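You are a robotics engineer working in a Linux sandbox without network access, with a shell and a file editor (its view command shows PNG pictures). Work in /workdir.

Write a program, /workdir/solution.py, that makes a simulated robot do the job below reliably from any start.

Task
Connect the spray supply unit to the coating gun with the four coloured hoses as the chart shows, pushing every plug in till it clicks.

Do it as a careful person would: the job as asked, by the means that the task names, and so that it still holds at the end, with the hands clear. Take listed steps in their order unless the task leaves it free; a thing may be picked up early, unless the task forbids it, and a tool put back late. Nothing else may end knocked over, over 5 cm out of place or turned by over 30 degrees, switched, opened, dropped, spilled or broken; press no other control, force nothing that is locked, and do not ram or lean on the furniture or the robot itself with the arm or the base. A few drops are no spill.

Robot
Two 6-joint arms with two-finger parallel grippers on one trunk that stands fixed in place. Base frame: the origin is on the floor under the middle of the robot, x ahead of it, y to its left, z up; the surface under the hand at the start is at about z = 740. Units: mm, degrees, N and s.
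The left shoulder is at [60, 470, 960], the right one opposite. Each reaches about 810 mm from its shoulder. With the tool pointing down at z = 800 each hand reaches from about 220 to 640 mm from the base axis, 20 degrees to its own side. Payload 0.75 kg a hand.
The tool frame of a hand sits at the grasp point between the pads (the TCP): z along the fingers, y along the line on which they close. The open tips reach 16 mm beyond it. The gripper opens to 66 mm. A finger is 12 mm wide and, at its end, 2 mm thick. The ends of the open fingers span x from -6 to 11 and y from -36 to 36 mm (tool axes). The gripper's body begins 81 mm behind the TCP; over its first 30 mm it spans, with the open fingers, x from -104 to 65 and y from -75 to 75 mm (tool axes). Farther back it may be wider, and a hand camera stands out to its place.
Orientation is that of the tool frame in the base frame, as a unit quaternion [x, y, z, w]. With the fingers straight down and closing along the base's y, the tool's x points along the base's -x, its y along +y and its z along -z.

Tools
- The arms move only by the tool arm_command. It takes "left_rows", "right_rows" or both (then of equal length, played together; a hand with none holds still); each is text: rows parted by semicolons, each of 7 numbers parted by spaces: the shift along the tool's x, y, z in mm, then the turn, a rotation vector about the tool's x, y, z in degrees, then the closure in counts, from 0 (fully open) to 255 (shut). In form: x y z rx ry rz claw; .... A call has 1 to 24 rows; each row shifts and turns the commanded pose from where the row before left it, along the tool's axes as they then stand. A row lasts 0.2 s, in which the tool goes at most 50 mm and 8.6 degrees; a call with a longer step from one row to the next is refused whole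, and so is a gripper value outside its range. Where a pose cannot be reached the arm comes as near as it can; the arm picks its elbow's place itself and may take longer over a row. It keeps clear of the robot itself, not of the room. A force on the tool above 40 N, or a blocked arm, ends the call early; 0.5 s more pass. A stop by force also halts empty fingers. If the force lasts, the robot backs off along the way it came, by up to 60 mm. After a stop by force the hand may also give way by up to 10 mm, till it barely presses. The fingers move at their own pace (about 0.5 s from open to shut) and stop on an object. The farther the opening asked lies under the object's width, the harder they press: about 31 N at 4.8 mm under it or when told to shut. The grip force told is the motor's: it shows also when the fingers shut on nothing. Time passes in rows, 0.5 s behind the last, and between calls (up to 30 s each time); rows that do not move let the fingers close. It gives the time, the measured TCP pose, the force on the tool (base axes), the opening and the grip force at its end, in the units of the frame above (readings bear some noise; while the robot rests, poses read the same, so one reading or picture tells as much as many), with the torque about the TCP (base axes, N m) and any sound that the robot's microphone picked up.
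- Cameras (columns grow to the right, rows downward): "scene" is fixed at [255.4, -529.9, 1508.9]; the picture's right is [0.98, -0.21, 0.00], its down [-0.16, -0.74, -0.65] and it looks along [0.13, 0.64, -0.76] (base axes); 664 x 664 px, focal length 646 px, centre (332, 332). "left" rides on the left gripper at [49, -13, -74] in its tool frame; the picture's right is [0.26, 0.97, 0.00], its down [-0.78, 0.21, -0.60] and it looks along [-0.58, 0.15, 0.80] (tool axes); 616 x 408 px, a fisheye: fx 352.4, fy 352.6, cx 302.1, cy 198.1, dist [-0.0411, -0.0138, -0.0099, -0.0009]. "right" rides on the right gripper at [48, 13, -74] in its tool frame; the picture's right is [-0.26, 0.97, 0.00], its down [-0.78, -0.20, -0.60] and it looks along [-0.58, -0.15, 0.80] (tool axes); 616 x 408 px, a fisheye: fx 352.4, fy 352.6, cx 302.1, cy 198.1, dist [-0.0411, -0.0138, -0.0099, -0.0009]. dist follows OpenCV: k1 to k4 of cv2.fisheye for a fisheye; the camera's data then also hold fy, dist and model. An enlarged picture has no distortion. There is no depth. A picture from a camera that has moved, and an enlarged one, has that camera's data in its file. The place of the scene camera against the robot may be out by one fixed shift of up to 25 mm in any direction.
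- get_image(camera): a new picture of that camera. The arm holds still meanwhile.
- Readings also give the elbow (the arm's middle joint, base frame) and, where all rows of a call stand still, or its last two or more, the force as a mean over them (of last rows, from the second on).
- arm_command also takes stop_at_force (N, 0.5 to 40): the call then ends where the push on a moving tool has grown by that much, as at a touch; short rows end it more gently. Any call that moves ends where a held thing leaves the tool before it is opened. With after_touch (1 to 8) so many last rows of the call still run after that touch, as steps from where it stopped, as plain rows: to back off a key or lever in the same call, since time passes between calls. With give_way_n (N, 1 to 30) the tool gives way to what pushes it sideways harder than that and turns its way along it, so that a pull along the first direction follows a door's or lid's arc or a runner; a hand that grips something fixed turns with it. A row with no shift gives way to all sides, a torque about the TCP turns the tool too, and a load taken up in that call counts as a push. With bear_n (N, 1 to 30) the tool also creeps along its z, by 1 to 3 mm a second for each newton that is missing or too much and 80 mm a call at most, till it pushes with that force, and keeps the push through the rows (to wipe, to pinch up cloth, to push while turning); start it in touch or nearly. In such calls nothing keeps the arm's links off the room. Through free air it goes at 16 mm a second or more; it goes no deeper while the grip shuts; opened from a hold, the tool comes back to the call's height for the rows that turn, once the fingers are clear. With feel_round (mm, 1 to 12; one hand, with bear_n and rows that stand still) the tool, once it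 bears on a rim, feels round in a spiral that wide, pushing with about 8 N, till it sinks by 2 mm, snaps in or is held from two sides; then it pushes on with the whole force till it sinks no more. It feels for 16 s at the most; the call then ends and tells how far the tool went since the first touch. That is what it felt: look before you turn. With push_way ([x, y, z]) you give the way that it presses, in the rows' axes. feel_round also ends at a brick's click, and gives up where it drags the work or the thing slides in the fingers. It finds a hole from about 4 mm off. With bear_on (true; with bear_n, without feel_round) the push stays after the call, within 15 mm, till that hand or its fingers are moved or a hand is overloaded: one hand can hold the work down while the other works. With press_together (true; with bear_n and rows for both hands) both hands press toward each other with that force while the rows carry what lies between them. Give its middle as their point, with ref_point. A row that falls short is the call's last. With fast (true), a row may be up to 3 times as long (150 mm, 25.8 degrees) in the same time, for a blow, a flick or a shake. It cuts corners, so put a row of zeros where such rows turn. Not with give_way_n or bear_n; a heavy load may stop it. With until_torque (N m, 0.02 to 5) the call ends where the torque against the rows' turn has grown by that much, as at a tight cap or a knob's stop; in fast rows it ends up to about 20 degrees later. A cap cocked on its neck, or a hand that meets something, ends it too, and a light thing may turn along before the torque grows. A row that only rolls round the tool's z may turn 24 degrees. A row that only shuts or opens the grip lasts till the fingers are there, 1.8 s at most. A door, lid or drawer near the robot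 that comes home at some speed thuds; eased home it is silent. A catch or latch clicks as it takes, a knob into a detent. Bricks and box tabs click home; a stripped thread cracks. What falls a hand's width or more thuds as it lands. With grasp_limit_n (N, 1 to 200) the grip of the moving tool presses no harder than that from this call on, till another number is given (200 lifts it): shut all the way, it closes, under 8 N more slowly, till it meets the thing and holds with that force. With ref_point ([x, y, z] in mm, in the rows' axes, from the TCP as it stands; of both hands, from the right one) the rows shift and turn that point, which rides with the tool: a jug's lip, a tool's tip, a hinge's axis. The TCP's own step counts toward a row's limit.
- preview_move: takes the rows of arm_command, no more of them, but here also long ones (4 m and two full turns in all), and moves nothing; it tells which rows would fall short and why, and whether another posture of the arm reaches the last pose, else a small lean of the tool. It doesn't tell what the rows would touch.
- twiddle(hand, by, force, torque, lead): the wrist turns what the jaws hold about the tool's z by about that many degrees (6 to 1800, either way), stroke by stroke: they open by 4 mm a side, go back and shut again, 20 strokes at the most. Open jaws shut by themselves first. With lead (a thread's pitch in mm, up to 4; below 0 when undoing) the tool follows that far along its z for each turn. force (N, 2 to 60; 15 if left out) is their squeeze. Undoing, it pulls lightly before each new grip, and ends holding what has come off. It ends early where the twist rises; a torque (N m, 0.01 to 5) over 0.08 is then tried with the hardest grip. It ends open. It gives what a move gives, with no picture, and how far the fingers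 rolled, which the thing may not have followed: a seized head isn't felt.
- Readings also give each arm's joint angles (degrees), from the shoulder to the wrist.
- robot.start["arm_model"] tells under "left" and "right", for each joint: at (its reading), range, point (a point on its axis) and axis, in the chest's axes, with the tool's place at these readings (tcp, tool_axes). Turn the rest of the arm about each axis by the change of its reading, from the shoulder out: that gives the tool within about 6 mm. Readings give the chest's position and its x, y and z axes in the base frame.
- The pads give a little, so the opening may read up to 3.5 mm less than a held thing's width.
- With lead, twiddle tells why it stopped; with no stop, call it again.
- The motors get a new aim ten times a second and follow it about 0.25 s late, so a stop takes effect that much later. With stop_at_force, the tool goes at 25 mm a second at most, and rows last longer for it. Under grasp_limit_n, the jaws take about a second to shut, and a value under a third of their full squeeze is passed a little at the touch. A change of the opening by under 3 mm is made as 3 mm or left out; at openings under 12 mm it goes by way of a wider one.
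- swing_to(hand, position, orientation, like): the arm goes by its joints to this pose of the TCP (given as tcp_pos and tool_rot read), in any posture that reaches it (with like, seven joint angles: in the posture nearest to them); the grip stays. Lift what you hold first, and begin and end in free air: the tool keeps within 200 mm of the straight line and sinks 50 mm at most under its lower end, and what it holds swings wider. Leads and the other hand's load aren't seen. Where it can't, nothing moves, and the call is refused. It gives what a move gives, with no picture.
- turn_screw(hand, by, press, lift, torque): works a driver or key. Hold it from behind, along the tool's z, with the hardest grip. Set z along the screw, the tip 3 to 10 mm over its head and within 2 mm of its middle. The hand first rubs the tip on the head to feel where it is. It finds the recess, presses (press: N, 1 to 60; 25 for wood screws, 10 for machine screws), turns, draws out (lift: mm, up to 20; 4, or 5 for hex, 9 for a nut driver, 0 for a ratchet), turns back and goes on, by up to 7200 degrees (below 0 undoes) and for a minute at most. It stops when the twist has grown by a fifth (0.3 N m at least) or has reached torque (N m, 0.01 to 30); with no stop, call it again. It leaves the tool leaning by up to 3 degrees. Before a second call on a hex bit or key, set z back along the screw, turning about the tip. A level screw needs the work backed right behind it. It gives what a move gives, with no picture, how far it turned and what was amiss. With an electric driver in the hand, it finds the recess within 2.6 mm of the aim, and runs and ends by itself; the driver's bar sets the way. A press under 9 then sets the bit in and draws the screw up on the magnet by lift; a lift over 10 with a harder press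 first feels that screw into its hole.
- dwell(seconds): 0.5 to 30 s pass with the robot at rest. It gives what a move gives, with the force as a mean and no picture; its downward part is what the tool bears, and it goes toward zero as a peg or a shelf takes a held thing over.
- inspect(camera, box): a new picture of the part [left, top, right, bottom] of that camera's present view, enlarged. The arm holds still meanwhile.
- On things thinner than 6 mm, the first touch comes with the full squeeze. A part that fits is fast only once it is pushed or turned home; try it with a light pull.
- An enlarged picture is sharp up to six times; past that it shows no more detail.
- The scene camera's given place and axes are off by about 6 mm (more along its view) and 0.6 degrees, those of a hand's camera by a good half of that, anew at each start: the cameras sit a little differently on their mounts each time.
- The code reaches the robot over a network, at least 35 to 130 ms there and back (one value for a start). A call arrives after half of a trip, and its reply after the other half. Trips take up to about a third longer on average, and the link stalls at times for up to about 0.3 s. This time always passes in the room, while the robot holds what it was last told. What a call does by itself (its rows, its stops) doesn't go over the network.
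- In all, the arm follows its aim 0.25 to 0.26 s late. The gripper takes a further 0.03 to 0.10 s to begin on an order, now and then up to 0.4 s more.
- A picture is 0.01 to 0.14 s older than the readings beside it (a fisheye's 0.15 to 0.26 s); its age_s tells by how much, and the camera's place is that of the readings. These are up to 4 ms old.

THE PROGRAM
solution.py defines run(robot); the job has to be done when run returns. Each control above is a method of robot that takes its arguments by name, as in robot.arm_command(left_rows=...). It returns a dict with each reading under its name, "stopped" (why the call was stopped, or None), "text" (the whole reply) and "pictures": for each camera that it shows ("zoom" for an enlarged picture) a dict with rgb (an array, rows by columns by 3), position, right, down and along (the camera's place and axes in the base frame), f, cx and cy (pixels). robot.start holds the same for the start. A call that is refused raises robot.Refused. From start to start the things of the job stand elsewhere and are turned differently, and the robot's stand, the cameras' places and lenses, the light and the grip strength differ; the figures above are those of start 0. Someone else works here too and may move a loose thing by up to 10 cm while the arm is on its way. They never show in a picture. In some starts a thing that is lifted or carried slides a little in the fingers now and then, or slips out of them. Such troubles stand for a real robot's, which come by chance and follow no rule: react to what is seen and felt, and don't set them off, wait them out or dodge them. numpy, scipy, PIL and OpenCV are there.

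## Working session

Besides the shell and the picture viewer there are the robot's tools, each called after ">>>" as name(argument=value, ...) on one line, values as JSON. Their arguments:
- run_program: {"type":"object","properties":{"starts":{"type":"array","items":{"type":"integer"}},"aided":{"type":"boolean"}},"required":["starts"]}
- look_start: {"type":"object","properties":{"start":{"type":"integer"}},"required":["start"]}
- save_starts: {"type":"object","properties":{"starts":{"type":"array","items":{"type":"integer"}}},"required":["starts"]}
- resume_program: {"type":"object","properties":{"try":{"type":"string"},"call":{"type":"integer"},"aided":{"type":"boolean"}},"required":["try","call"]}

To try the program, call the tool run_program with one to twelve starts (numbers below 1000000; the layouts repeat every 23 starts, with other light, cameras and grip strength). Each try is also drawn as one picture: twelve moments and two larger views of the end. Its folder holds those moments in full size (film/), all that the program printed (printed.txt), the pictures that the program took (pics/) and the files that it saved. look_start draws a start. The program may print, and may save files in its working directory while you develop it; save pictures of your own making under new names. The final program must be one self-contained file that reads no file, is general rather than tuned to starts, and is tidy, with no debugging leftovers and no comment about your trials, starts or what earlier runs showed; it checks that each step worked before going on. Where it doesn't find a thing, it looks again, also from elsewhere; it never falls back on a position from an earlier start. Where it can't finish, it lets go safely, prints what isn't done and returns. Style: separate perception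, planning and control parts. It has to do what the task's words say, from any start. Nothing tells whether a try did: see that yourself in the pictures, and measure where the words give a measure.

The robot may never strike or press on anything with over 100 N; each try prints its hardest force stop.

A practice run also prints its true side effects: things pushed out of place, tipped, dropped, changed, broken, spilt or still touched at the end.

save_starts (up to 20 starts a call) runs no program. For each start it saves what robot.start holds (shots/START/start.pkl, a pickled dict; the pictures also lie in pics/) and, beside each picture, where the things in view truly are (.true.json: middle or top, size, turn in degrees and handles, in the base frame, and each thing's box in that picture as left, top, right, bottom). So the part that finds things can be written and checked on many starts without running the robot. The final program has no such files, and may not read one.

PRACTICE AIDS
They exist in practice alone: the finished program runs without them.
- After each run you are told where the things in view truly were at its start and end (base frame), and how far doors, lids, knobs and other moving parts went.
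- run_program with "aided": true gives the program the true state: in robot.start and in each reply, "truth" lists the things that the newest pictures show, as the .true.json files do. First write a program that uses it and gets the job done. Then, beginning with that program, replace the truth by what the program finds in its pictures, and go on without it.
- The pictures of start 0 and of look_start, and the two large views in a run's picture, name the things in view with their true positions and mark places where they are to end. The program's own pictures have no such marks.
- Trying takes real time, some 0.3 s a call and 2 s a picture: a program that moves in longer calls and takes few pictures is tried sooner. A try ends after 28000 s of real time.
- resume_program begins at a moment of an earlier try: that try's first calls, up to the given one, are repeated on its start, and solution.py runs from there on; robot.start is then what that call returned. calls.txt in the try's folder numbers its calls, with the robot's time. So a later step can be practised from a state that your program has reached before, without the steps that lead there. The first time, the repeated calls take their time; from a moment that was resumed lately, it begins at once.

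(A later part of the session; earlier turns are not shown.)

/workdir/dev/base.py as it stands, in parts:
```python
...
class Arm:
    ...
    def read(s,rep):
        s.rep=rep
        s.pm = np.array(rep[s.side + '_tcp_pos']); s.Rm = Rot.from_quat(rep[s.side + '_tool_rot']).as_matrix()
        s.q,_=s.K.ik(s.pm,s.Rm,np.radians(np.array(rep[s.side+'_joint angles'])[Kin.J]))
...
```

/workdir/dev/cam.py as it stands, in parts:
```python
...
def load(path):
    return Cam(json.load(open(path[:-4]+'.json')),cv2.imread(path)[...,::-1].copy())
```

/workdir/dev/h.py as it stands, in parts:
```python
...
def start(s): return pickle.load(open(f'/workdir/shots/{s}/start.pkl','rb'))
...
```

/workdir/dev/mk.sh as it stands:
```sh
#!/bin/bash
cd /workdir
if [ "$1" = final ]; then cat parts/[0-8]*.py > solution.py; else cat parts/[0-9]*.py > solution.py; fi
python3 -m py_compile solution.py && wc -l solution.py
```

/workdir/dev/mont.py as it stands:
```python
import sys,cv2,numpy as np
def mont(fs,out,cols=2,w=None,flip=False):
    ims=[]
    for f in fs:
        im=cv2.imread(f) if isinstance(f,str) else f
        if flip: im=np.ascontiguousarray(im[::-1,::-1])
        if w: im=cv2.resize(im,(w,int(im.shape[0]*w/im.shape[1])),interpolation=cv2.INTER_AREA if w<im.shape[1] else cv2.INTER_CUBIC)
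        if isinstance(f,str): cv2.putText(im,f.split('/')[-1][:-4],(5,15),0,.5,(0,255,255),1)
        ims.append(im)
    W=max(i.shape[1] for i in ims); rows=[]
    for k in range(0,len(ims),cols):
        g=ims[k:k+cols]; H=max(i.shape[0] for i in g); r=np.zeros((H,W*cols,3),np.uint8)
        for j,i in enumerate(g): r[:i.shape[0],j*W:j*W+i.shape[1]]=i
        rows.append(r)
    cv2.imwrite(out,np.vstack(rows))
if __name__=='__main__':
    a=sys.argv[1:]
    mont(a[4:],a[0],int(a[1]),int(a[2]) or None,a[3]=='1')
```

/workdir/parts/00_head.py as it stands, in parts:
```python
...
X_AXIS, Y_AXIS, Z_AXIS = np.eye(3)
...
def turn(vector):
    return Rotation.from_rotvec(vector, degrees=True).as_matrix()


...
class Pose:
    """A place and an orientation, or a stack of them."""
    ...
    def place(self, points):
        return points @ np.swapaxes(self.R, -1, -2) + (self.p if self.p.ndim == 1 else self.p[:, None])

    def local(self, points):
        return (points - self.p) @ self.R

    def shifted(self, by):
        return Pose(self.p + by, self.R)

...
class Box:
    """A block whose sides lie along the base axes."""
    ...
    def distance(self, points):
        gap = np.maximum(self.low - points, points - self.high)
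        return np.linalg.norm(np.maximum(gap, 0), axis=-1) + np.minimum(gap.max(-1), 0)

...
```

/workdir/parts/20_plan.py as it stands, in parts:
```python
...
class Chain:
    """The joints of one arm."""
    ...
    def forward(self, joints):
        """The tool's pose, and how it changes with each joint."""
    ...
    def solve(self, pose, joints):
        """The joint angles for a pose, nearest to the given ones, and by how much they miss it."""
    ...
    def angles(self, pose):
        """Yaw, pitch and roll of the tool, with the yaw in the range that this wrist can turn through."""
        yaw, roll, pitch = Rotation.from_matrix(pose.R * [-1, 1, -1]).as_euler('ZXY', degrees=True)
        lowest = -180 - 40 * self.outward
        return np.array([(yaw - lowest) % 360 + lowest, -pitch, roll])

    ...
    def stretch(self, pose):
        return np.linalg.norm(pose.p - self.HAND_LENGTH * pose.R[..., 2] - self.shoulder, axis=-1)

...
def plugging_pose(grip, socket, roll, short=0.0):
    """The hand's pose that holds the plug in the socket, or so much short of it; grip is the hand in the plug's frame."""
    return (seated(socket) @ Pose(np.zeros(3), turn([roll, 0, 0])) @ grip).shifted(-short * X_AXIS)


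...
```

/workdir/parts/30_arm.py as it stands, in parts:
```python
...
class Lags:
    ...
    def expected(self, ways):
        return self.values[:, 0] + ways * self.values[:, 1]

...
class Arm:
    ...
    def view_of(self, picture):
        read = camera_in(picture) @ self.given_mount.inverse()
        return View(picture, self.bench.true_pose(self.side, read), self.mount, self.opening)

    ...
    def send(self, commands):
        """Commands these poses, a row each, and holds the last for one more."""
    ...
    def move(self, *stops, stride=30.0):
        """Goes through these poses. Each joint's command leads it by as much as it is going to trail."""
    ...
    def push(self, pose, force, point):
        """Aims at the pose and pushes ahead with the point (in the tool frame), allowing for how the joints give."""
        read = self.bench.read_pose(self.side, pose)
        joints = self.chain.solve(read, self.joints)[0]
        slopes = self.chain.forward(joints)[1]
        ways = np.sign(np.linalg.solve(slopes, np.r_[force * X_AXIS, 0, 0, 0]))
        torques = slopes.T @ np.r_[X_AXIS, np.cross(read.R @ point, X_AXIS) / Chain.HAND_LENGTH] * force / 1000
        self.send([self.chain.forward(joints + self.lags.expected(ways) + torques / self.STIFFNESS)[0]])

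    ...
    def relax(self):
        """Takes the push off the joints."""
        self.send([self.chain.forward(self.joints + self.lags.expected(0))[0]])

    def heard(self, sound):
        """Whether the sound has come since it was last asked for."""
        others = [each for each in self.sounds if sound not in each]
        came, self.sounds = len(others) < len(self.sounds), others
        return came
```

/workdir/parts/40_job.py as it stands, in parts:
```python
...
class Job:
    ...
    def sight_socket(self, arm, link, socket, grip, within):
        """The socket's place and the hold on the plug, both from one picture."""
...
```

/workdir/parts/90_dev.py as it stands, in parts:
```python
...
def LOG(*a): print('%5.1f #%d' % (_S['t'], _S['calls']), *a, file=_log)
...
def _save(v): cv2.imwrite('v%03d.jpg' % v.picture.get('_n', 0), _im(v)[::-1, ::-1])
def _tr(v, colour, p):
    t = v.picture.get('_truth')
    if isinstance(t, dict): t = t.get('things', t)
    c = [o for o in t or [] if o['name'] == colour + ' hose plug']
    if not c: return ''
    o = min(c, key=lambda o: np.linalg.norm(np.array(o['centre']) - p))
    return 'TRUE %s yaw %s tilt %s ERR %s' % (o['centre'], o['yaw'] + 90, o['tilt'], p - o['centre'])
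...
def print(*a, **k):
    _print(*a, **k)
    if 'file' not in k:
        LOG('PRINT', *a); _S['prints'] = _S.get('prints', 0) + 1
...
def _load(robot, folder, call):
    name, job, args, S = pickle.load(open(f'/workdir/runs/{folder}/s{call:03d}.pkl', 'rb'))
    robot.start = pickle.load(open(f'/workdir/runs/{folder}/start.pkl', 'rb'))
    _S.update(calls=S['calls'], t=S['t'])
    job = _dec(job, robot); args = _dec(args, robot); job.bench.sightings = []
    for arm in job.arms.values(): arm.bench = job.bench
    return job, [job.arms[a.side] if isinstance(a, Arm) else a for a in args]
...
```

View /workdir/tmp/scan.png

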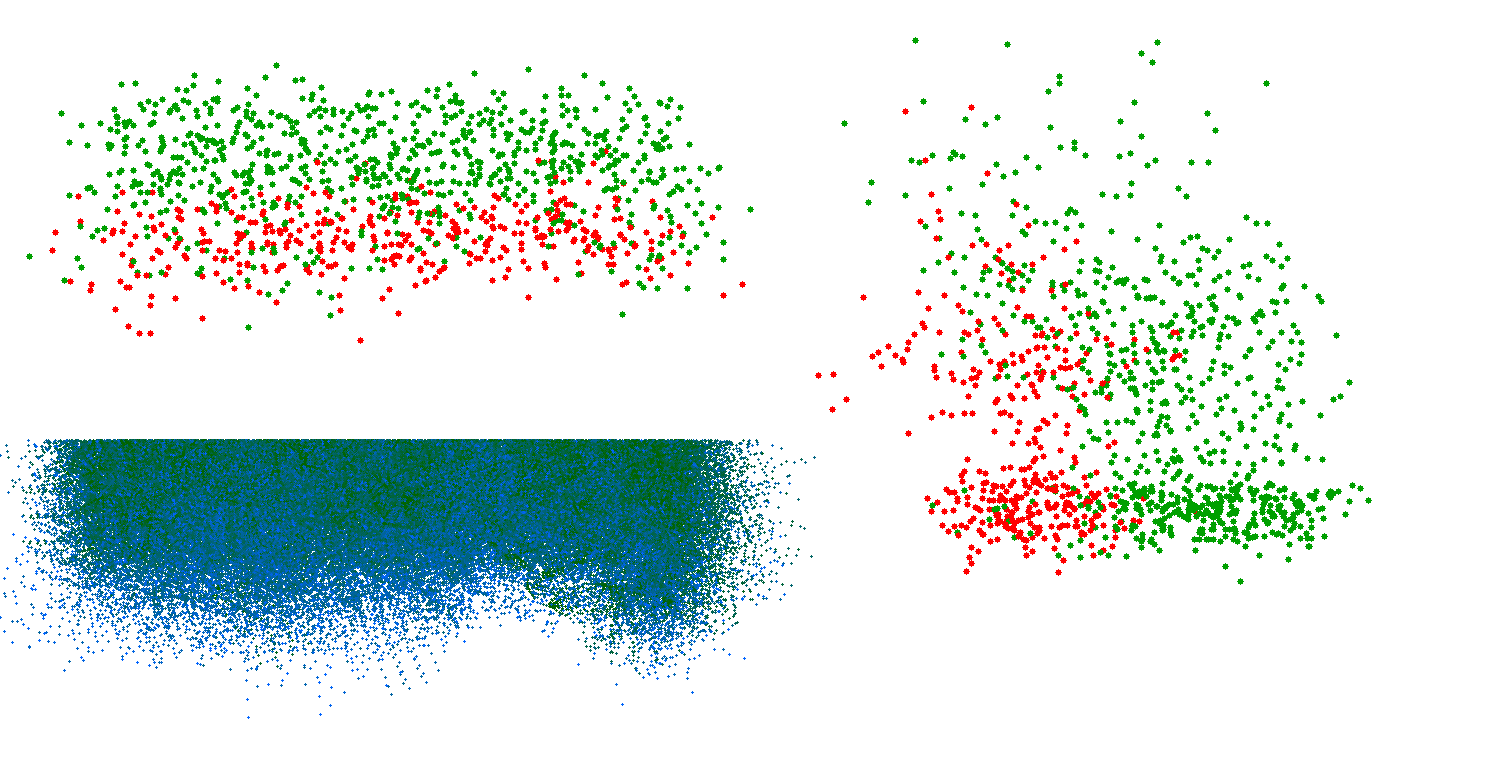

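View /workdir/runs/015_start16/film.png

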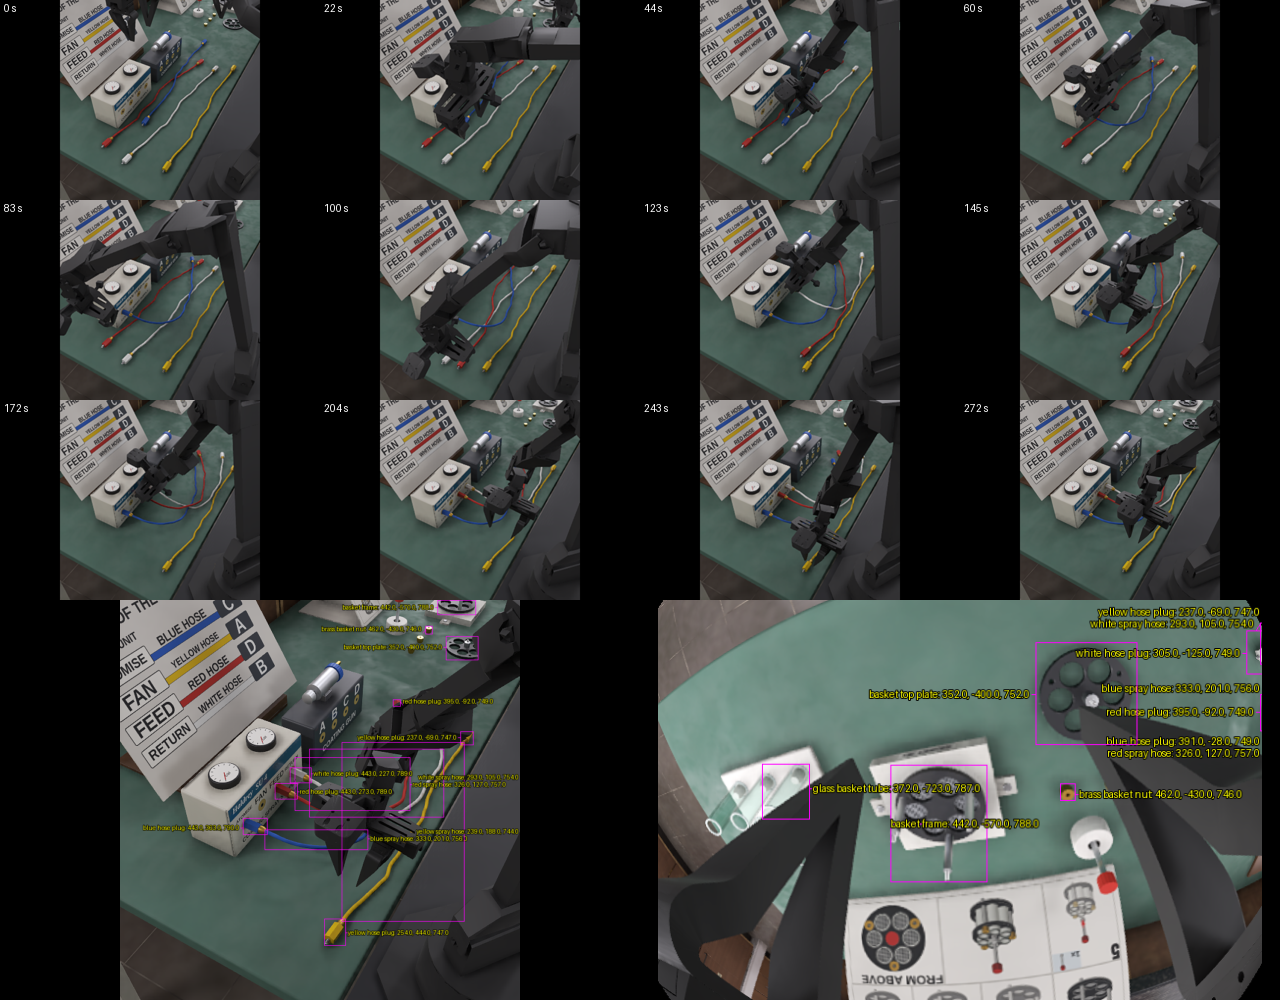

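```bash
cd /workdir/dev; cat > scan2.py <<'E'
from lay import *
from scipy.optimize import differential_evolution
D=pickle.load(open('/workdir/runs/019_start16/scan.pkl','rb'))
D=[d for d in D if 'every' in d[3] or (f"row {d[2]}: the arm would meet" in d[3] and not re.search(r'row \d+: (joint|the arm can)',d[3]))]
bad=np.array(['every' not in d[3] for d in D]); H=Pose(np.array([d[0] for d in D]),np.array([d[1] for d in D])); print(len(D),bad.sum())
def marg(x):
    b=Box(np.array([-500,-900,0.]),np.array([x[0],900,x[1]]))
    pts=np.array([[x[2],0,x[3]],[x[5],0,x[6]]]); return (b.distance(H.place(pts))-[x[4],x[7]]).min(1)
def f(x):
    m=marg(x); return np.log1p(np.exp(np.clip(np.where(bad,m,-m)/3,-30,8))).sum()
r=differential_evolution(f,[(50,200),(700,900),(-50,50),(-150,0),(20,150),(-50,50),(-150,0),(20,150)],seed=0,maxiter=150,tol=1e-3); m=marg(r.x)
print(r.x.round(0),r.fun,(bad&(m>0)).sum(),(~bad&(m<0)).sum())
ch=Chain(pickle.load(open('/workdir/runs/015_start16/start.pkl','rb')),'left')
for k in np.flatnonzero((bad&(m>4))|(~bad&(m<-4))): 
    g=Pose(D[k][0],D[k][1]); print(bad[k],g.p.round(),ch.angles(g).round(),'m %.0f'%m[k],'st %.0f'%ch.stretch(g),re.findall(r'short by [\d.]+',D[k][3]))
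E
python3 scan2.py
```

```text
1146 370
[ 125.  810.  -16. -117.  128.  -12.  -39.   95.] 190.4431493077634 32 19
True [151. 491. 897.] [ 27.  -1. -12.] m 34 st 164 ['short by 33.0']
True [253. 638. 760.] [75. 32.  5.] m 9 st 194 ['short by 6.0']
True [244. 470. 832.] [ 85.  13. -15.] m 30 st 148 ['short by 13.0']
True [174. 533. 855.] [125.  24.   4.] m 5 st 187 ['short by 25.0']
True [259. 420. 802.] [109. -11. -13.] m 12 st 151 ['short by 8.0']
False [204. 137. 760.] [ -2.  -5. -19.] m -7 st 315 []
False [226.  64. 760.] [-84.  15.   1.] m -10 st 387 []
False [243.  65. 760.] [-111.  -17.   -2.] m -10 st 493 []
False [210. 403. 760.] [-85. -15. -10.] m -5 st 223 []
True [228. 352. 760.] [-37.  -7.   8.] m 5 st 231 ['short by 4.0']
False [228. 623. 760.] [121. -15.  11.] m -15 st 276 []
False [207. 164. 760.] [ 95. -10.  15.] m -5 st 332 []
False [214. 631. 774.] [94. 12.  1.] m -5 st 202 []
True [187. 523. 868.] [-22.   5.  -7.] m 25 st 179 ['short by 4.0']
False [201. 216. 817.] [20. 19.  0.] m -6 st 292 []
False [187.  79. 825.] [ 1. 16.  2.] m -11 st 408 []
True [187. 413. 881.] [-94.  25.  12.] m 28 st 141 ['short by 25.0']
False [207. 641. 760.] [100. -13.   2.] m -30 st 259 []
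True [253. 313. 760.] [-92. -13.   2.] m 8 st 272 ['short by 3.0']
True [206. 510. 838.] [13. 11.  8.] m 15 st 136 ['short by 10.0']
True [219. 480. 813.] [-14.   6. -20.] m 18 st 181 ['short by 9.0']
True [192. 482. 890.] [-23.  26.   8.] m 38 st 119 ['short by 15.0']
True [238. 482. 807.] [55. 32.  2.] m 7 st 145 ['short by 29.0']
True [227. 527. 850.] [-98.   1.  17.] m 23 st 154 ['short by 14.0']
False [196. 645. 760.] [ 76. -14. -12.] m -46 st 257 []
False [208.   8. 760.] [-99.  11.  -9.] m -6 st 468 []
False [184. 221. 836.] [-1. 11. 16.] m -4 st 320 []
True [238. 384. 829.] [ 65.  21. -19.] m 15 st 163 ['short by 9.0']
True [242. 425. 837.] [-34.  21.  12.] m 34 st 125 ['short by 6.0']
True [187. 402. 895.] [-112.   15.   17.] m 38 st 153 ['short by 8.0']
False [222.  10. 760.] [-5.  7.  8.] m -10 st 503 []
False [170. 128. 844.] [-119.   19.    1.] m -8 st 322 []
False [273. 412. 760.] [26. 35. 14.] m -6 st 197 []
```

```bash
cd /workdir; for s in 1 2 6 10 13 18 21; do echo == $s; grep -B7 "socket was not seen" runs/015_start$s/log.txt | grep -E "fit_plug|fit_ring|PRINT" | sed 's/moved.*inhand/inhand/' | cut -c1-190; done | head -70
```

```text
== 1
 57.6 #34   fit_plug v34 blue [461.3 217.  791.6] head 0.2 tilt 0.1 inhand [-1.7  0.1 15. ] pitch 37.0 sup 0.80 match 0.79 TRUE [466.0, 216.0, 791.0] yaw -2.0 tilt 92 ERR [-4.7  1.   0.6]
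 67.3 #39 PRINT blue hose to socket 1 of the supply unit: the socket was not seen
199.7 #135   fit_plug v135 white [463.3  80.5 789.2] head 0.5 tilt -0.2 inhand [-0.   0.  13.8] pitch 29.2 sup 0.80 match 0.48 TRUE [466.0, 80.0, 788.0] yaw -2.0 tilt 91 ERR [-2.7  0.5  1.2]
209.5 #140 PRINT white hose to socket 4 of the supply unit: the socket was not seen
236.7 #156   fit_plug v156 white [462.5  78.7 790.2] head 0.1 tilt 0.0 inhand [-1.9  0.2 12. ] pitch 28.4 sup 0.80 match 0.58 TRUE [465.0, 78.0, 788.0] yaw -2.0 tilt 91 ERR [-2.5  0.7  2.2]
246.8 #161 PRINT white hose to socket 4 of the supply unit: the socket was not seen
264.5 #175   fit_plug v175 yellow [462.7 171.1 791.6] head -0.0 tilt -0.2 inhand [ 1.4  0.1 12.4] pitch 29.3 sup 0.88 match 0.61 TRUE [466.0, 171.0, 790.0] yaw -2.0 tilt 91 ERR [-3.3  0.1  1
274.7 #180 PRINT yellow hose to socket 2 of the supply unit: the socket was not seen
== 2
305.6 #222 PRINT blue hose to socket 1 of the supply unit: the socket was not seen
== 6
114.4 #68   fit_plug v68 red [431.8 220.9 780.4] head 1.0 tilt 0.3 inhand [-2.8  0.1 11. ] pitch 17.3 sup 0.83 match 0.87 TRUE [425.0, 221.0, 796.0] yaw 6.0 tilt 86 ERR [  6.8  -0.1 -15.6]
125.2 #73 PRINT red hose to socket 3 of the supply unit: the socket was not seen
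== 10
113.8 #71   fit_ring v71 [496.4 378.  791.2] guess [496.2 378.2 791.3] sup 0.57
124.9 #76 PRINT yellow hose to socket 2 of the supply unit: the socket was not seen
220.9 #132   fit_plug v132 red [467.1 344.2 789.2] head 0.5 tilt -0.4 inhand [ 4.1  0.1 12.3] pitch 32.1 sup 0.84 match 0.87 TRUE [464.0, 333.0, 788.0] yaw -7.0 tilt 92 ERR [ 3.1 11.2  1.2]
220.9 #132   fit_ring v132 [503.9 339.4 795.2] guess [505.2 339.4 794.7] sup 0.11
231.3 #137 PRINT red hose to socket 3 of the supply unit: the socket was not seen
== 13
249.7 #166   fit_plug v166 blue [470.1 -17.2 795.3] head -0.1 tilt 1.8 inhand [-0.1  0.3 13.7] pitch 21.9 sup 0.77 match 0.87 TRUE [473.0, -20.0, 798.0] yaw 0.0 tilt 91 ERR [-2.9  2.8 -2.7]
260.2 #171 PRINT blue hose to socket 3 of the gun unit: the socket was not seen
== 18
 56.4 #29   fit_plug v29 blue [383.5 250.8 789.1] head -0.1 tilt 0.0 inhand [1.6 0.1 9.7] pitch 24.9 sup 0.80 match 0.73 TRUE [383.0, 233.0, 800.0] yaw -3.0 tilt 96 ERR [  0.5  17.8 -10.9]
 56.4 #29   fit_ring v29 [441.6 247.3 789.7] guess [441.6 246.1 789.5] sup 0.07
 67.1 #34 PRINT blue hose to socket 1 of the supply unit: the socket was not seen
162.5 #89 PRINT yellow hose to socket 2 of the supply unit: the socket was not seen
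== 21
363.0 #255 PRINT blue hose to socket 3 of the gun unit: the socket was not seen
```

```bash
cd /workdir; ls runs/015_start2/v21*.jpg runs/015_start21/v24*.jpg runs/015_start21/v25*.jpg runs/015_start18/v08*jpg; python3 dev/mont.py tmp/m.jpg 4 380 0 runs/015_start1/v{032,034,135,175}.jpg runs/015_start2/v214.jpg runs/015_start6/v068.jpg runs/015_start10/v{071,132}.jpg runs/015_start13/v166.jpg runs/015_start18/v029.jpg runs/015_start13/v{043,047}.jpg
```

```text
runs/015_start18/v080.jpg
runs/015_start18/v082.jpg
runs/015_start18/v084.jpg
runs/015_start2/v214.jpg
runs/015_start21/v241.jpg
runs/015_start21/v243.jpg
runs/015_start21/v245.jpg
runs/015_start21/v247.jpg
runs/015_start21/v257.jpg
runs/015_start21/v259.jpg
```

View /workdir/tmp/m.jpg

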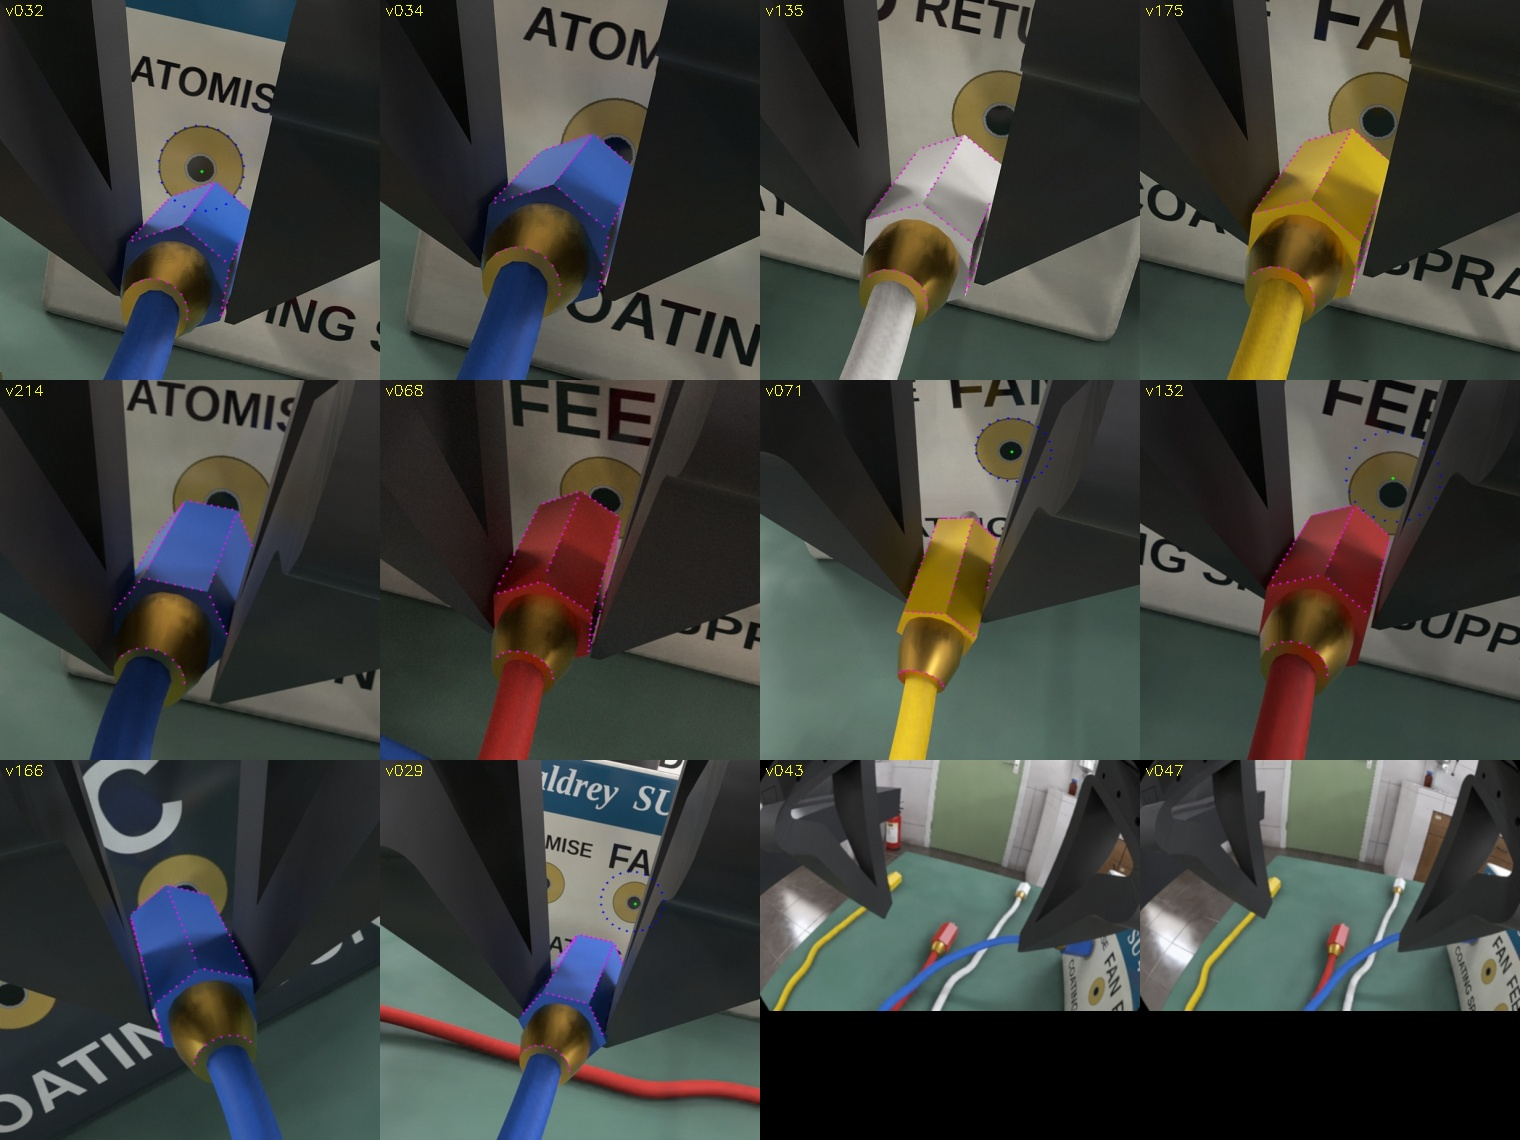

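```bash
cd /workdir; python3 - <<'E'
p='parts/30_arm.py'; s=open(p).read()
s=s.replace("""        self.send([self.chain.forward(joints + self.lags.expected(ways) + torques""","""        torques[:3] *= min(1, 22 / abs(force))
        self.send([self.chain.forward(joints + self.lags.expected(ways) + torques""")
open(p,'w').write(s)
E
cat > parts/95_exp.py <<'E'
def _truth(job, arm, colour):
    r = job.robot.get_image(camera=arm.side)
    v = arm.view_of(r['pictures'][arm.side]); _save(v)
    LOG('     ', _tr(v, colour, arm.pose.p)[:46], 'tau', np.round(arm.tau, 1), 'open', arm.opening)
def experiment(robot):
    job, (arm, grip, socket, roll) = _load(robot, '015_start2', 32)
    link = [l for l in job.links if l.colour == 'red' and l.unit == 'supply'][0]
    for yaw, pit in ((-3.5, -2), (0, -2), (-3.5, 3)):
        LOG('TRY', yaw, pit)
        R = turn([0, 0, yaw]) @ turn([0, -pit, 0])
        def pose(short):
            h = plugging_pose(grip, socket, roll, short)
            return Pose(socket + R @ (h.p - socket), R @ h.R)
        arm.move(pose(30), stride=10)
        s, grip = job.sight_socket(arm, link, socket, grip, 8)
        socket = socket if s is None else s
        arm.move(pose(20), stride=5)
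        arm.move(pose(12), stride=5)
        home = pose(0); trim = np.zeros(3)
        for force in (6, 11, 17, 22, 28, 34, 40, 46):
            off = arm.pose.p - home.p
            trim = np.clip(trim - 0.7 * off * [0, 1, 1], -3, 3)
            arm.push(home.shifted(max(off[0] + 1.2, -6) * X_AXIS + trim), force, grip.local(np.zeros(3)))
            LOG('      off', arm.pose.p - home.p)
            if force >= 22: _truth(job, arm, 'red')
            if arm.heard('snap') or arm.stopped: break
        arm.relax()
        for force in (-15, -22, -32):
            arm.push(home.shifted((arm.pose.p - home.p - 1.2)[0] * X_AXIS), force, grip.local(np.zeros(3)))
            if arm.heard('pop') or (arm.pose.p - home.p)[0] < -8: break
E
dev/mk.sh
```

```text
1492 solution.py
```

>>> resume_program(try="015_start2", call=32, aided=true)

```text
start 2: the program ran to its end; ended at 104 s after 54 calls; force stops 1, the hardest at 40 N; side effects: sg red hose a is still touched; picture: runs/020_start2/film.png
truly, at the start (base frame, mm): blue spray hose middle [400.0, 44.0, 746.0]; blue hose plug middle [404.0, 300.0, 747.0], turned 0.0 degrees; blue hose plug middle [413.0, -213.0, 747.0], turned -172.0 degrees; yellow spray hose middle [253.0, 8.0, 744.0]; yellow hose plug middle [261.0, 265.0, 747.0], turned -2.0 degrees; yellow hose plug middle [246.0, -248.0, 747.0], turned 178.0 degrees; red spray hose middle [425.0, -63.0, 744.0]; red hose plug middle [375.0, 188.0, 747.0], turned 9.0 degrees; red hose plug middle [482.0, -314.0, 747.0], turned -164.0 degrees; white spray hose middle [288.0, 138.0, 744.0]; white hose plug middle [295.0, 395.0, 747.0], turned -1.0 degrees; white hose plug middle [282.0, -119.0, 747.0], turned 179.0 degrees; hose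 chart middle [679.0, 51.0, 885.0], turned -90.0 degrees
truly, at the end (base frame, mm): blue spray hose middle [380.0, 43.0, 746.0]; blue hose plug middle [375.0, 299.0, 749.0], turned -178.0 degrees; blue hose plug middle [384.0, -214.0, 749.0], turned 2.0 degrees; yellow spray hose middle [253.0, 8.0, 744.0]; yellow hose plug middle [261.0, 265.0, 747.0], turned -2.0 degrees; yellow hose plug middle [246.0, -248.0, 747.0], turned 178.0 degrees; red spray hose middle [359.0, -3.0, 750.0]; red hose plug middle [426.0, 168.0, 785.0], turned -86.0 degrees; white spray hose middle [288.0, 138.0, 744.0]; white hose plug middle [295.0, 395.0, 747.0], turned -1.0 degrees; white hose plug middle [282.0, -119.0, 747.0], turned 179.0 degrees; basket top plate middle [352.0, -500.0, 752.0], turned -90.0 degrees; hose chart middle [679.0, 51.0, 885.0], turned -90.0 degrees; brass basket nut middle [462.0, -475.0, 746.0], turned 90.0 degrees; brass basket nut middle [462.0, -530.0, 746.0], turned 90.0 degrees; brass basket nut middle [462.0, -420.0, 746.0], turned 90.0 degrees
real 134 s from 14:49:43, sim 104 s, 86 calls {'arm_command': array([38. , 97.2]), 'inspect': array([3. , 7.6]), 'get_image': array([13. , 27.2])}
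```

```bash
cd /workdir; grep -v " move " runs/020_start2/log.txt | sed 's/\[[^]]*\] err.*dq \[[^]]*\]//' | cut -c1-150
```

```text
 59.6 #32 TRY -3.5 -2
 60.8 #34   fit_plug v34 red [406.3 168.8 800.8] head -3.2 tilt -2.0 moved [ 0.1  0.  -0. ] inhand [-5.1 -0.1 19.1] pitch 22.3 sup 0.80 match 0.88 TRU
 60.8 #34   fit_ring v34 [450.6 165.9 798.7] guess [449.1 165.6 800. ] sup 0.77
 65.0 #37   l push 6  F [-14.6  12.5   5.1] [] 
 65.0 #37       off [-6.1  0.5  0.6]
 66.0 #38   l push 11  F [-20.9  16.1   6.3] [] 
 66.0 #38       off [-5.   0.3 -0.3]
 67.0 #39   l push 17  F [-22.1  15.    5.9] [] 
 67.0 #39       off [-3.8  0.3 -0.8]
 68.0 #40   l push 22  F [-25.1  13.5   5.7] [] 
 68.0 #40       off [-2.8  0.3 -0.6]
 68.0 #41       TRUE [439.0, 172.0, 789.0] yaw 2.0 tilt 92 ERR tau [2.5 1.6 9.  2.  4.4 0.1] open 13.9
 69.2 #42   l push 28  F [-25.   12.6   8.3] [] 
 69.2 #42       off [-2.4 -0.3 -0.7]
 69.2 #43       TRUE [439.0, 171.0, 789.0] yaw 3.0 tilt 92 ERR tau [2.6 0.6 8.4 2.  4.6 0.3] open 13.9
 70.3 #44   l push 34  F [-23.6   7.4   7.2] [] 
 70.3 #44       off [-2.1 -0.5 -0.8]
 70.3 #45       TRUE [440.0, 171.0, 789.0] yaw 3.0 tilt 92 ERR tau [4.  0.4 6.9 2.1 3.5 0.2] open 13.9
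 71.4 #46   l push 40  F [-28.   16.5   5.2] [] 
 71.4 #46       off [-1.9 -0.4 -0.8]
 71.4 #47       TRUE [440.0, 171.0, 789.0] yaw 3.0 tilt 92 ERR tau [ 2.3  2.3 10.5  2.4  4.9  0.3] open 13.9
 72.5 #48     ['heard: snap'] None
 72.5 #48   l push 46  F [-22.1  10.3   4.7] ['snap'] 
 72.5 #48       off [1.9 0.1 0.2]
 72.5 #49       TRUE [444.0, 172.0, 790.0] yaw 1.0 tilt 90 ERR tau [2.5 1.6 7.7 2.  3.7 0.3] open 13.9
 73.6 #50   l relax [428.1 167.4 815.4] [ 0.9  0.4 -0.1]
 74.7 #51   l push -15  F [ 20.6 -11.7  -7.4] [] 
 75.7 #52     ['heard: pop'] None
 75.7 #52   l push -22  F [ 6.9 -6.6 -4.7] ['pop'] 
 75.7 #52 TRY 0 -2
 77.1 #54   fit_plug v54 red [406.3 167.5 799.1] head 1.5 tilt 2.0 moved [-0.4  0.3  1. ] inhand [-5.1  0.2 18.1] pitch 18.3 sup 0.80 match 0.84 TRUE 
 77.1 #54   fit_ring v54 [450.1 165.7 798.3] guess [450.6 165.9 798.7] sup 0.77
 81.2 #57   l push 6  F [-13.5  13.    4.3] [] 
 81.2 #57       off [-5.9  1.1  1.1]
 82.2 #58   l push 11  F [-19.7  14.4   6.7] [] 
 82.2 #58       off [-4.7  0.7  0.3]
 83.2 #59   l push 17  F [-23.1  15.9   6.2] [] 
 83.2 #59       off [-3.2  0.7 -0.7]
 84.2 #60   l push 22  F [-29.9  18.7   6.3] [] 
 84.2 #60       off [-2.7  0.4 -1.6]
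 84.2 #61       TRUE [438.0, 171.0, 788.0] yaw 6.0 tilt 94 ERR tau [ 2.3  2.1 11.2  1.9  5.8  0.1] open 13.9
 85.4 #62   l push 28  F [-28.4  17.1   6.8] [] 
 85.4 #62       off [-2.6  0.4 -1.6]
 85.4 #63       TRUE [438.0, 171.0, 788.0] yaw 6.0 tilt 94 ERR tau [ 2.4  1.6 10.2  1.9  5.4  0.1] open 13.9
 86.5 #64   l push 34  F [-23.7  11.2   7.1] [] 
 86.5 #64       off [-2.5  0.3 -1.6]
 86.5 #65       TRUE [438.0, 171.0, 788.0] yaw 6.0 tilt 94 ERR tau [2.5 1.1 8.1 2.1 4.9 0.4] open 14.0
 87.6 #66   l push 40  F [-27.2  13.5   5.4] [] 
 87.6 #66       off [-2.4  0.2 -1.7]
 87.6 #67       TRUE [438.0, 171.0, 788.0] yaw 7.0 tilt 94 ERR tau [3.2 2.  9.6 2.1 5.  0.2] open 14.0
 88.7 #68   l push 46  F [-23.    9.2   7.7] [] 
 88.7 #68       off [-2.3  0.2 -1.7]
 88.7 #69       TRUE [439.0, 171.0, 788.0] yaw 7.0 tilt 94 ERR tau [3.  0.6 7.3 2.2 4.4 0.4] open 14.0
 89.9 #70   l relax [424.7 165.8 812.9] [ 7.3 -8.  -0.7]
 90.9 #71   l push -15  F [ 12.6 -12.3  -7.7] [] 
 90.9 #71 TRY -3.5 3
 92.1 #73   fit_plug v73 red [407.  168.4 796.6] head -3.3 tilt 9.4 moved [-0.2 -0.   1.2] inhand [-5.3  0.2 16.8] pitch 11.8 sup 0.81 match 0.88 TRUE
 92.1 #73   fit_ring v73 [450.2 166.2 798.6] guess [450.1 165.7 799.3] sup 0.76
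 96.3 #76   l push 6  F [-17.4  13.8   5.3] [] 
 96.3 #76       off [-5.9  0.8  0.1]
 97.3 #77   l push 11  F [-15.8   9.9   7.3] [] 
 97.3 #77       off [-4.3  0.8  0.1]
 98.3 #78   l push 17  F [-23.6  13.3   7.2] [] 
 98.3 #78       off [-3.6  0.8 -0.8]
 99.3 #79   l push 22  F [-30.1  18.    5.3] [] 
 99.3 #79       off [-3.4  0.8 -1.3]
 99.3 #80       TRUE [437.0, 172.0, 787.0] yaw 4.0 tilt 97 ERR tau [ 2.3  2.7 11.5  2.1  6.   0.2] open 13.9
100.5 #81   l push 28  F [-29.5  19.4   6. ] [] 
100.5 #81       off [-3.1  0.7 -1.8]
100.5 #82       TRUE [438.0, 172.0, 787.0] yaw 5.0 tilt 98 ERR tau [ 1.5  2.7 11.7  2.   6.3  0.3] open 14.0
101.8 #83     [] stopped in row 2 (left hand): the force on the tool passed its limit at 40 N (the readings are from after the stop); the commanded po
101.8 #83   l push 34  F [-5.8  4.9 -1.9] [] stopped in row 2 (left hand): the force on the tool passed its limit at 40 N (the readings are from after
101.8 #83       off [-3.2  0.7 -2. ]
101.8 #84       TRUE [438.0, 172.0, 787.0] yaw 5.0 tilt 99 ERR tau [0.  1.8 3.1 0.3 1.2 0. ] open 14.0
102.9 #85   l relax [424.8 168.1 810.9] [-1.2  2.5 -3.1]
103.9 #86   l push -15  F [ 12.4 -12.2  -7.4] [] 
```

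```bash
cd /workdir; awk '$1>=35 && $1<=52' runs/020_start2/raw.txt | awk '{printf "%s q", $1; for(i=4;i<=9;i++) printf " %7.2f",$i; printf " | dq"; for(i=10;i<=15;i++) printf " %5.2f",$i; printf " | tau"; for(i=16;i<=21;i++) printf " %5.1f",$i; print ""}'; python3 - <<'E'
import sys; sys.path.insert(0,'dev')
from lay import *
ch=Chain(pickle.load(open('/workdir/runs/015_start2/start.pkl','rb')),'left')
t,s=ch.forward(np.array([48.2,29.7,102.6,-32.7,38.3,76.7])); print(s.round(0)); print(ch.points.round(0),ch.axes.round(2),ch.limits)
print(np.linalg.solve(s,np.r_[1,0,0,0,0,0])*57.3)
E
```

```text
35 q   48.46   27.33  105.70  -29.45   36.89   71.09 | dq -0.12  0.76 -0.44  0.49 -0.20 -0.52 | tau  -0.4   0.5   4.3   0.5   2.3  -0.0
36 q   47.59   28.23  104.33  -28.93   36.89   69.74 | dq -0.05  0.81 -0.58  0.52  0.27 -0.52 | tau  -0.4   0.7   4.7   0.5   2.4   0.0
37 q   46.96   29.00  102.81  -27.81   37.73   68.23 | dq -0.20  0.84 -0.60 -0.56 -0.29  0.10 | tau  -0.1   0.3   5.7   0.9   3.0   0.1
38 q   46.96   29.34  102.39  -27.93   38.07   68.61 | dq -0.52  0.61 -0.58 -0.66 -0.72 -0.41 | tau   0.6   0.8   8.1   1.1   4.1  -0.0
39 q   46.91   29.55  102.18  -28.16   38.12   68.72 | dq -0.87  0.43 -0.79 -0.67 -0.83 -0.73 | tau   1.1   1.3   8.5   1.6   4.3   0.2
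40 q   46.78   29.64  101.91  -27.87   38.30   68.43 | dq -1.09  0.33 -0.94 -1.09 -0.99 -0.71 | tau   2.5   1.6   9.0   2.0   4.4   0.1
42 q   46.76   29.77  101.66  -27.62   38.44   68.18 | dq -1.16  0.26 -0.92 -1.57 -1.18 -0.68 | tau   2.6   0.6   8.4   2.0   4.6   0.3
44 q   46.78   29.81  101.65  -27.80   38.36   68.24 | dq -1.23  0.18 -0.95 -1.66 -1.19 -0.87 | tau   4.0   0.4   6.9   2.1   3.5   0.2
46 q   46.75   29.81  101.65  -27.79   38.33   68.08 | dq -1.26  0.10 -0.95 -1.96 -1.28 -0.83 | tau   2.3   2.3  10.5   2.4   4.9   0.3
48 q   46.58   29.86  101.56  -28.95   37.95   68.03 | dq -1.13 -0.04 -0.86 -1.09 -1.01 -0.90 | tau   2.5   1.6   7.7   2.0   3.7   0.3
50 q   46.61   29.86  101.56  -28.97   37.98   68.19 | dq  0.08 -0.40  0.03  0.46 -0.03 -0.54 | tau  -0.3  -0.2  -0.3  -0.1  -0.3   0.0
51 q   46.46   29.57  101.79  -27.81   37.90   67.17 | dq  1.06 -1.21  0.97  1.00  0.01  0.25 | tau  -1.9   0.0  -6.7  -1.5  -3.4  -0.1
52 q   48.01   29.33  102.67  -26.87   38.24   67.93 | dq  0.03 -1.05  0.61  0.34 -0.22 -0.22 | tau   0.3   0.4  -2.8  -0.3  -1.9  -0.0
[[-304. -102. -256. -108.  -57.   -0.]
 [-362.  114.  287.  -36.  191.    0.]
 [  -0. -468. -268.  -50.  -14.    0.]
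 [   0.  149.  149.  -99.  174.  -81.]
 [   0.  133.  133.  110.   58.  -10.]
 [-200.    0.    0.  135.   80.  183.]]
[[  60.  470.  912.]
 [  60.  470.  960.]
 [ 154.  422. 1247.]
 [ 330.  329. 1234.]
 [ 419.  283. 1227.]
 [ 418.  284. 1123.]] [[ 0.    0.   -1.  ]
 [ 0.46  0.89  0.  ]
 [ 0.46  0.89  0.  ]
 [-0.89  0.46  0.07]
 [ 0.46  0.89  0.  ]
 [ 0.01 -0.01  1.  ]] [[-175.  175.]
 [-104.   70.]
 [   2.  178.]
 [-175.  175.]
 [-105.  126.]
 [-175.  175.]]
[-0.1   0.09 -0.18  0.07  0.03 -0.17]
```

```bash
cd /workdir; sed -i 's|torques\[:3\] \*= min(1, 22 / abs(force))|torques[1:3] *= min(1, 18 / abs(force))|' parts/30_arm.py
sed -i 's/for yaw, pit in .*/for yaw, pit in ((-3.5, -2), (-5, -2), (-1.5, -2), (-4, 1), (-4, -5)):/; s/for force in (6, 11, 17, 22, 28, 34, 40, 46)/for force in (6, 12, 18, 24, 30, 36, 42)/; s/if force >= 22: _truth/if force in (6, 24, 36): _truth/' parts/95_exp.py; dev/mk.sh
```

```text
1492 solution.py
```

>>> resume_program(try="015_start2", call=32, aided=true)

```text
start 2: the program ran to its end; ended at 123 s after 71 calls; force stops 0; side effects: sg red hose a is still touched; picture: runs/021_start2/film.png
truly, at the start (base frame, mm): blue spray hose middle [400.0, 44.0, 746.0]; blue hose plug middle [404.0, 300.0, 747.0], turned 0.0 degrees; blue hose plug middle [413.0, -213.0, 747.0], turned -172.0 degrees; yellow spray hose middle [253.0, 8.0, 744.0]; yellow hose plug middle [261.0, 265.0, 747.0], turned -2.0 degrees; yellow hose plug middle [246.0, -248.0, 747.0], turned 178.0 degrees; red spray hose middle [425.0, -63.0, 744.0]; red hose plug middle [375.0, 188.0, 747.0], turned 9.0 degrees; red hose plug middle [482.0, -314.0, 747.0], turned -164.0 degrees; white spray hose middle [288.0, 138.0, 744.0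]; white hose plug middle [295.0, 395.0, 747.0], turned -1.0 degrees; white hose plug middle [282.0, -119.0, 747.0], turned 179.0 degrees; hose chart middle [679.0, 51.0, 885.0], turned -90.0 degrees
truly, at the end (base frame, mm): blue spray hose middle [380.0, 43.0, 746.0]; blue hose plug middle [375.0, 299.0, 749.0], turned -178.0 degrees; blue hose plug middle [384.0, -214.0, 749.0], turned 2.0 degrees; yellow spray hose middle [253.0, 8.0, 744.0]; yellow hose plug middle [261.0, 265.0, 747.0], turned -2.0 degrees; yellow hose plug middle [246.0, -248.0, 747.0], turned 178.0 degrees; red spray hose middle [348.0, 2.0, 754.0]; red hose plug middle [421.0, 163.0, 787.0], turned -93.0 degrees; white spray hose middle [288.0, 138.0, 744.0]; white hose plug middle [295.0, 395.0, 747.0], turned -1.0 degrees; white hose plug middle [282.0, -119.0, 747.0], turned 179.0 degrees; basket top plate middle [352.0, -500.0, 752.0], turned -90.0 degrees; hose chart middle [679.0, 51.0, 885.0], turned -90.0 degrees; brass basket nut middle [462.0, -475.0, 746.0], turned 90.0 degrees; brass basket nut middle [462.0, -530.0, 746.0], turned 90.0 degrees; brass basket nut middle [462.0, -420.0, 746.0], turned 90.0 degrees
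real 203 s from 14:54:07, sim 123 s, 103 calls {'arm_command': array([ 55. , 153.4]), 'inspect': array([ 5. , 15.5]), 'get_image': array([11. , 32.1])}
```

```bash
cd /workdir; grep -v " move \|fit_\|push -\|relax" runs/021_start2/log.txt | sed 's/\[[^]]*\] err.*dq \[[^]]*\]//; s/ERR.*//; s/^ *[0-9.]* #[0-9]* *//' | cut -c1-70 | awk '/^l push|^TRY/{printf "\n"} {printf "%s ", $0}'
```

```text
TRY -3.5 -2 
l push 6  F [-15.7  12.7   4.6] []  off [-6.4  0.4  0.5] TRUE [436.0, 172.0, 790.0] yaw 0.0 tilt 90  
l push 12  F [-19.5  15.4   7.2] []  off [-5.2  0.2 -0.1] 
l push 18  F [-21.6  13.8   6.3] []  off [-3.7  0.4 -0.3] 
l push 24  F [-21.7   9.    7.3] []  off [-2.9  0.4 -0.3] TRUE [439.0, 172.0, 789.0] yaw 1.0 tilt 91  
l push 30  F [-28.6  12.9   8.3] []  off [-2.4  0.7 -0.8] 
l push 36  F [-27.7   8.8   7.7] []  off [-1.8  0.5 -1.3] TRUE [440.0, 172.0, 789.0] yaw 2.0 tilt 93  
l push 42  F [-33.9  15.3   6.6] []  off [-1.5  0.5 -1.6] ['heard: snap'] None ['heard: pop'] None 
TRY -5 -2 
l push 6  F [-15.7  13.3   4.6] ['snap']  off [-5.1  1.5  1.1] TRUE [436.0, 173.0, 790.0] yaw -3.0 tilt 89 ER tau [-0.1  0.7  6.4  0. 
TRY -1.5 -2 
l push 6  F [-13.5  11.3   5.2] []  off [-5.6  0.4  0.6] TRUE [435.0, 171.0, 791.0] yaw 0.0 tilt 88  
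l push 12  F [-20.2  14.    4.8] []  off [-3.7  0.3  0.8] 
l push 18  F [-20.1  11.5   7.9] []  off [-2.2  0.5  0.3] 
l push 24  F [-26.7  13.6   5.7] []  off [-1.3  0.5 -1. ] TRUE [439.0, 171.0, 790.0] yaw 2.0 tilt 91  ['heard: snap'] None 
l push 30  F [-24.   11.5   3.3] ['snap']  off [ 3.   1.2 -0.9] ['heard: pop'] None 
TRY -4 1 
l push 6  F [-18.2  14.3   6. ] []  off [-6.7  0.7 -0.3] TRUE [436.0, 172.0, 788.0] yaw 1.0 tilt 94  
l push 12  F [-23.1  16.9   6. ] []  off [-5.3  0.4 -0.3] 
l push 18  F [-18.6   9.2   7.6] []  off [-3.5  0.6 -0.5] 
l push 24  F [-30.9  18.2   7.1] []  off [-3.3  0.6 -0.8] TRUE [439.0, 172.0, 788.0] yaw 2.0 tilt 95  
l push 30  F [-30.5  14.7   8.7] []  off [-3.1  0.7 -1.1] 
l push 36  F [-32.3  14.5   5.9] []  off [-2.9  0.7 -1.3] TRUE [439.0, 172.0, 788.0] yaw 3.0 tilt 96  
l push 42  F [-31.5  11.8   7. ] []  off [-2.6  0.9 -1.3] 
TRY -4 -5 
l push 6  F [-21.   14.9   6.4] []  off [-5.9  0.8 -0.4] TRUE [435.0, 172.0, 791.0] yaw -2.0 tilt 88 ER tau [0.7 0.6 7.5 0.7 4. 
l push 12  F [-19.2  11.6   6.7] []  off [-4.4  1.1 -0.1] 
l push 18  F [-27.7  16.6   7.8] []  off [-2.4  1.  -0.2] 
l push 24  F [-29.8  15.2   8.5] []  off [-1.2  1.2 -0.9] TRUE [440.0, 172.0, 790.0] yaw -2.0 tilt 89 ER tau [ 3.1  1.4 10.2  1. ['heard: snap'] None 
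l push 30  F [-29.6  13.2   5.5] ['snap']  off [ 2.5  1.  -1.7] ['heard: pop'] None 
```

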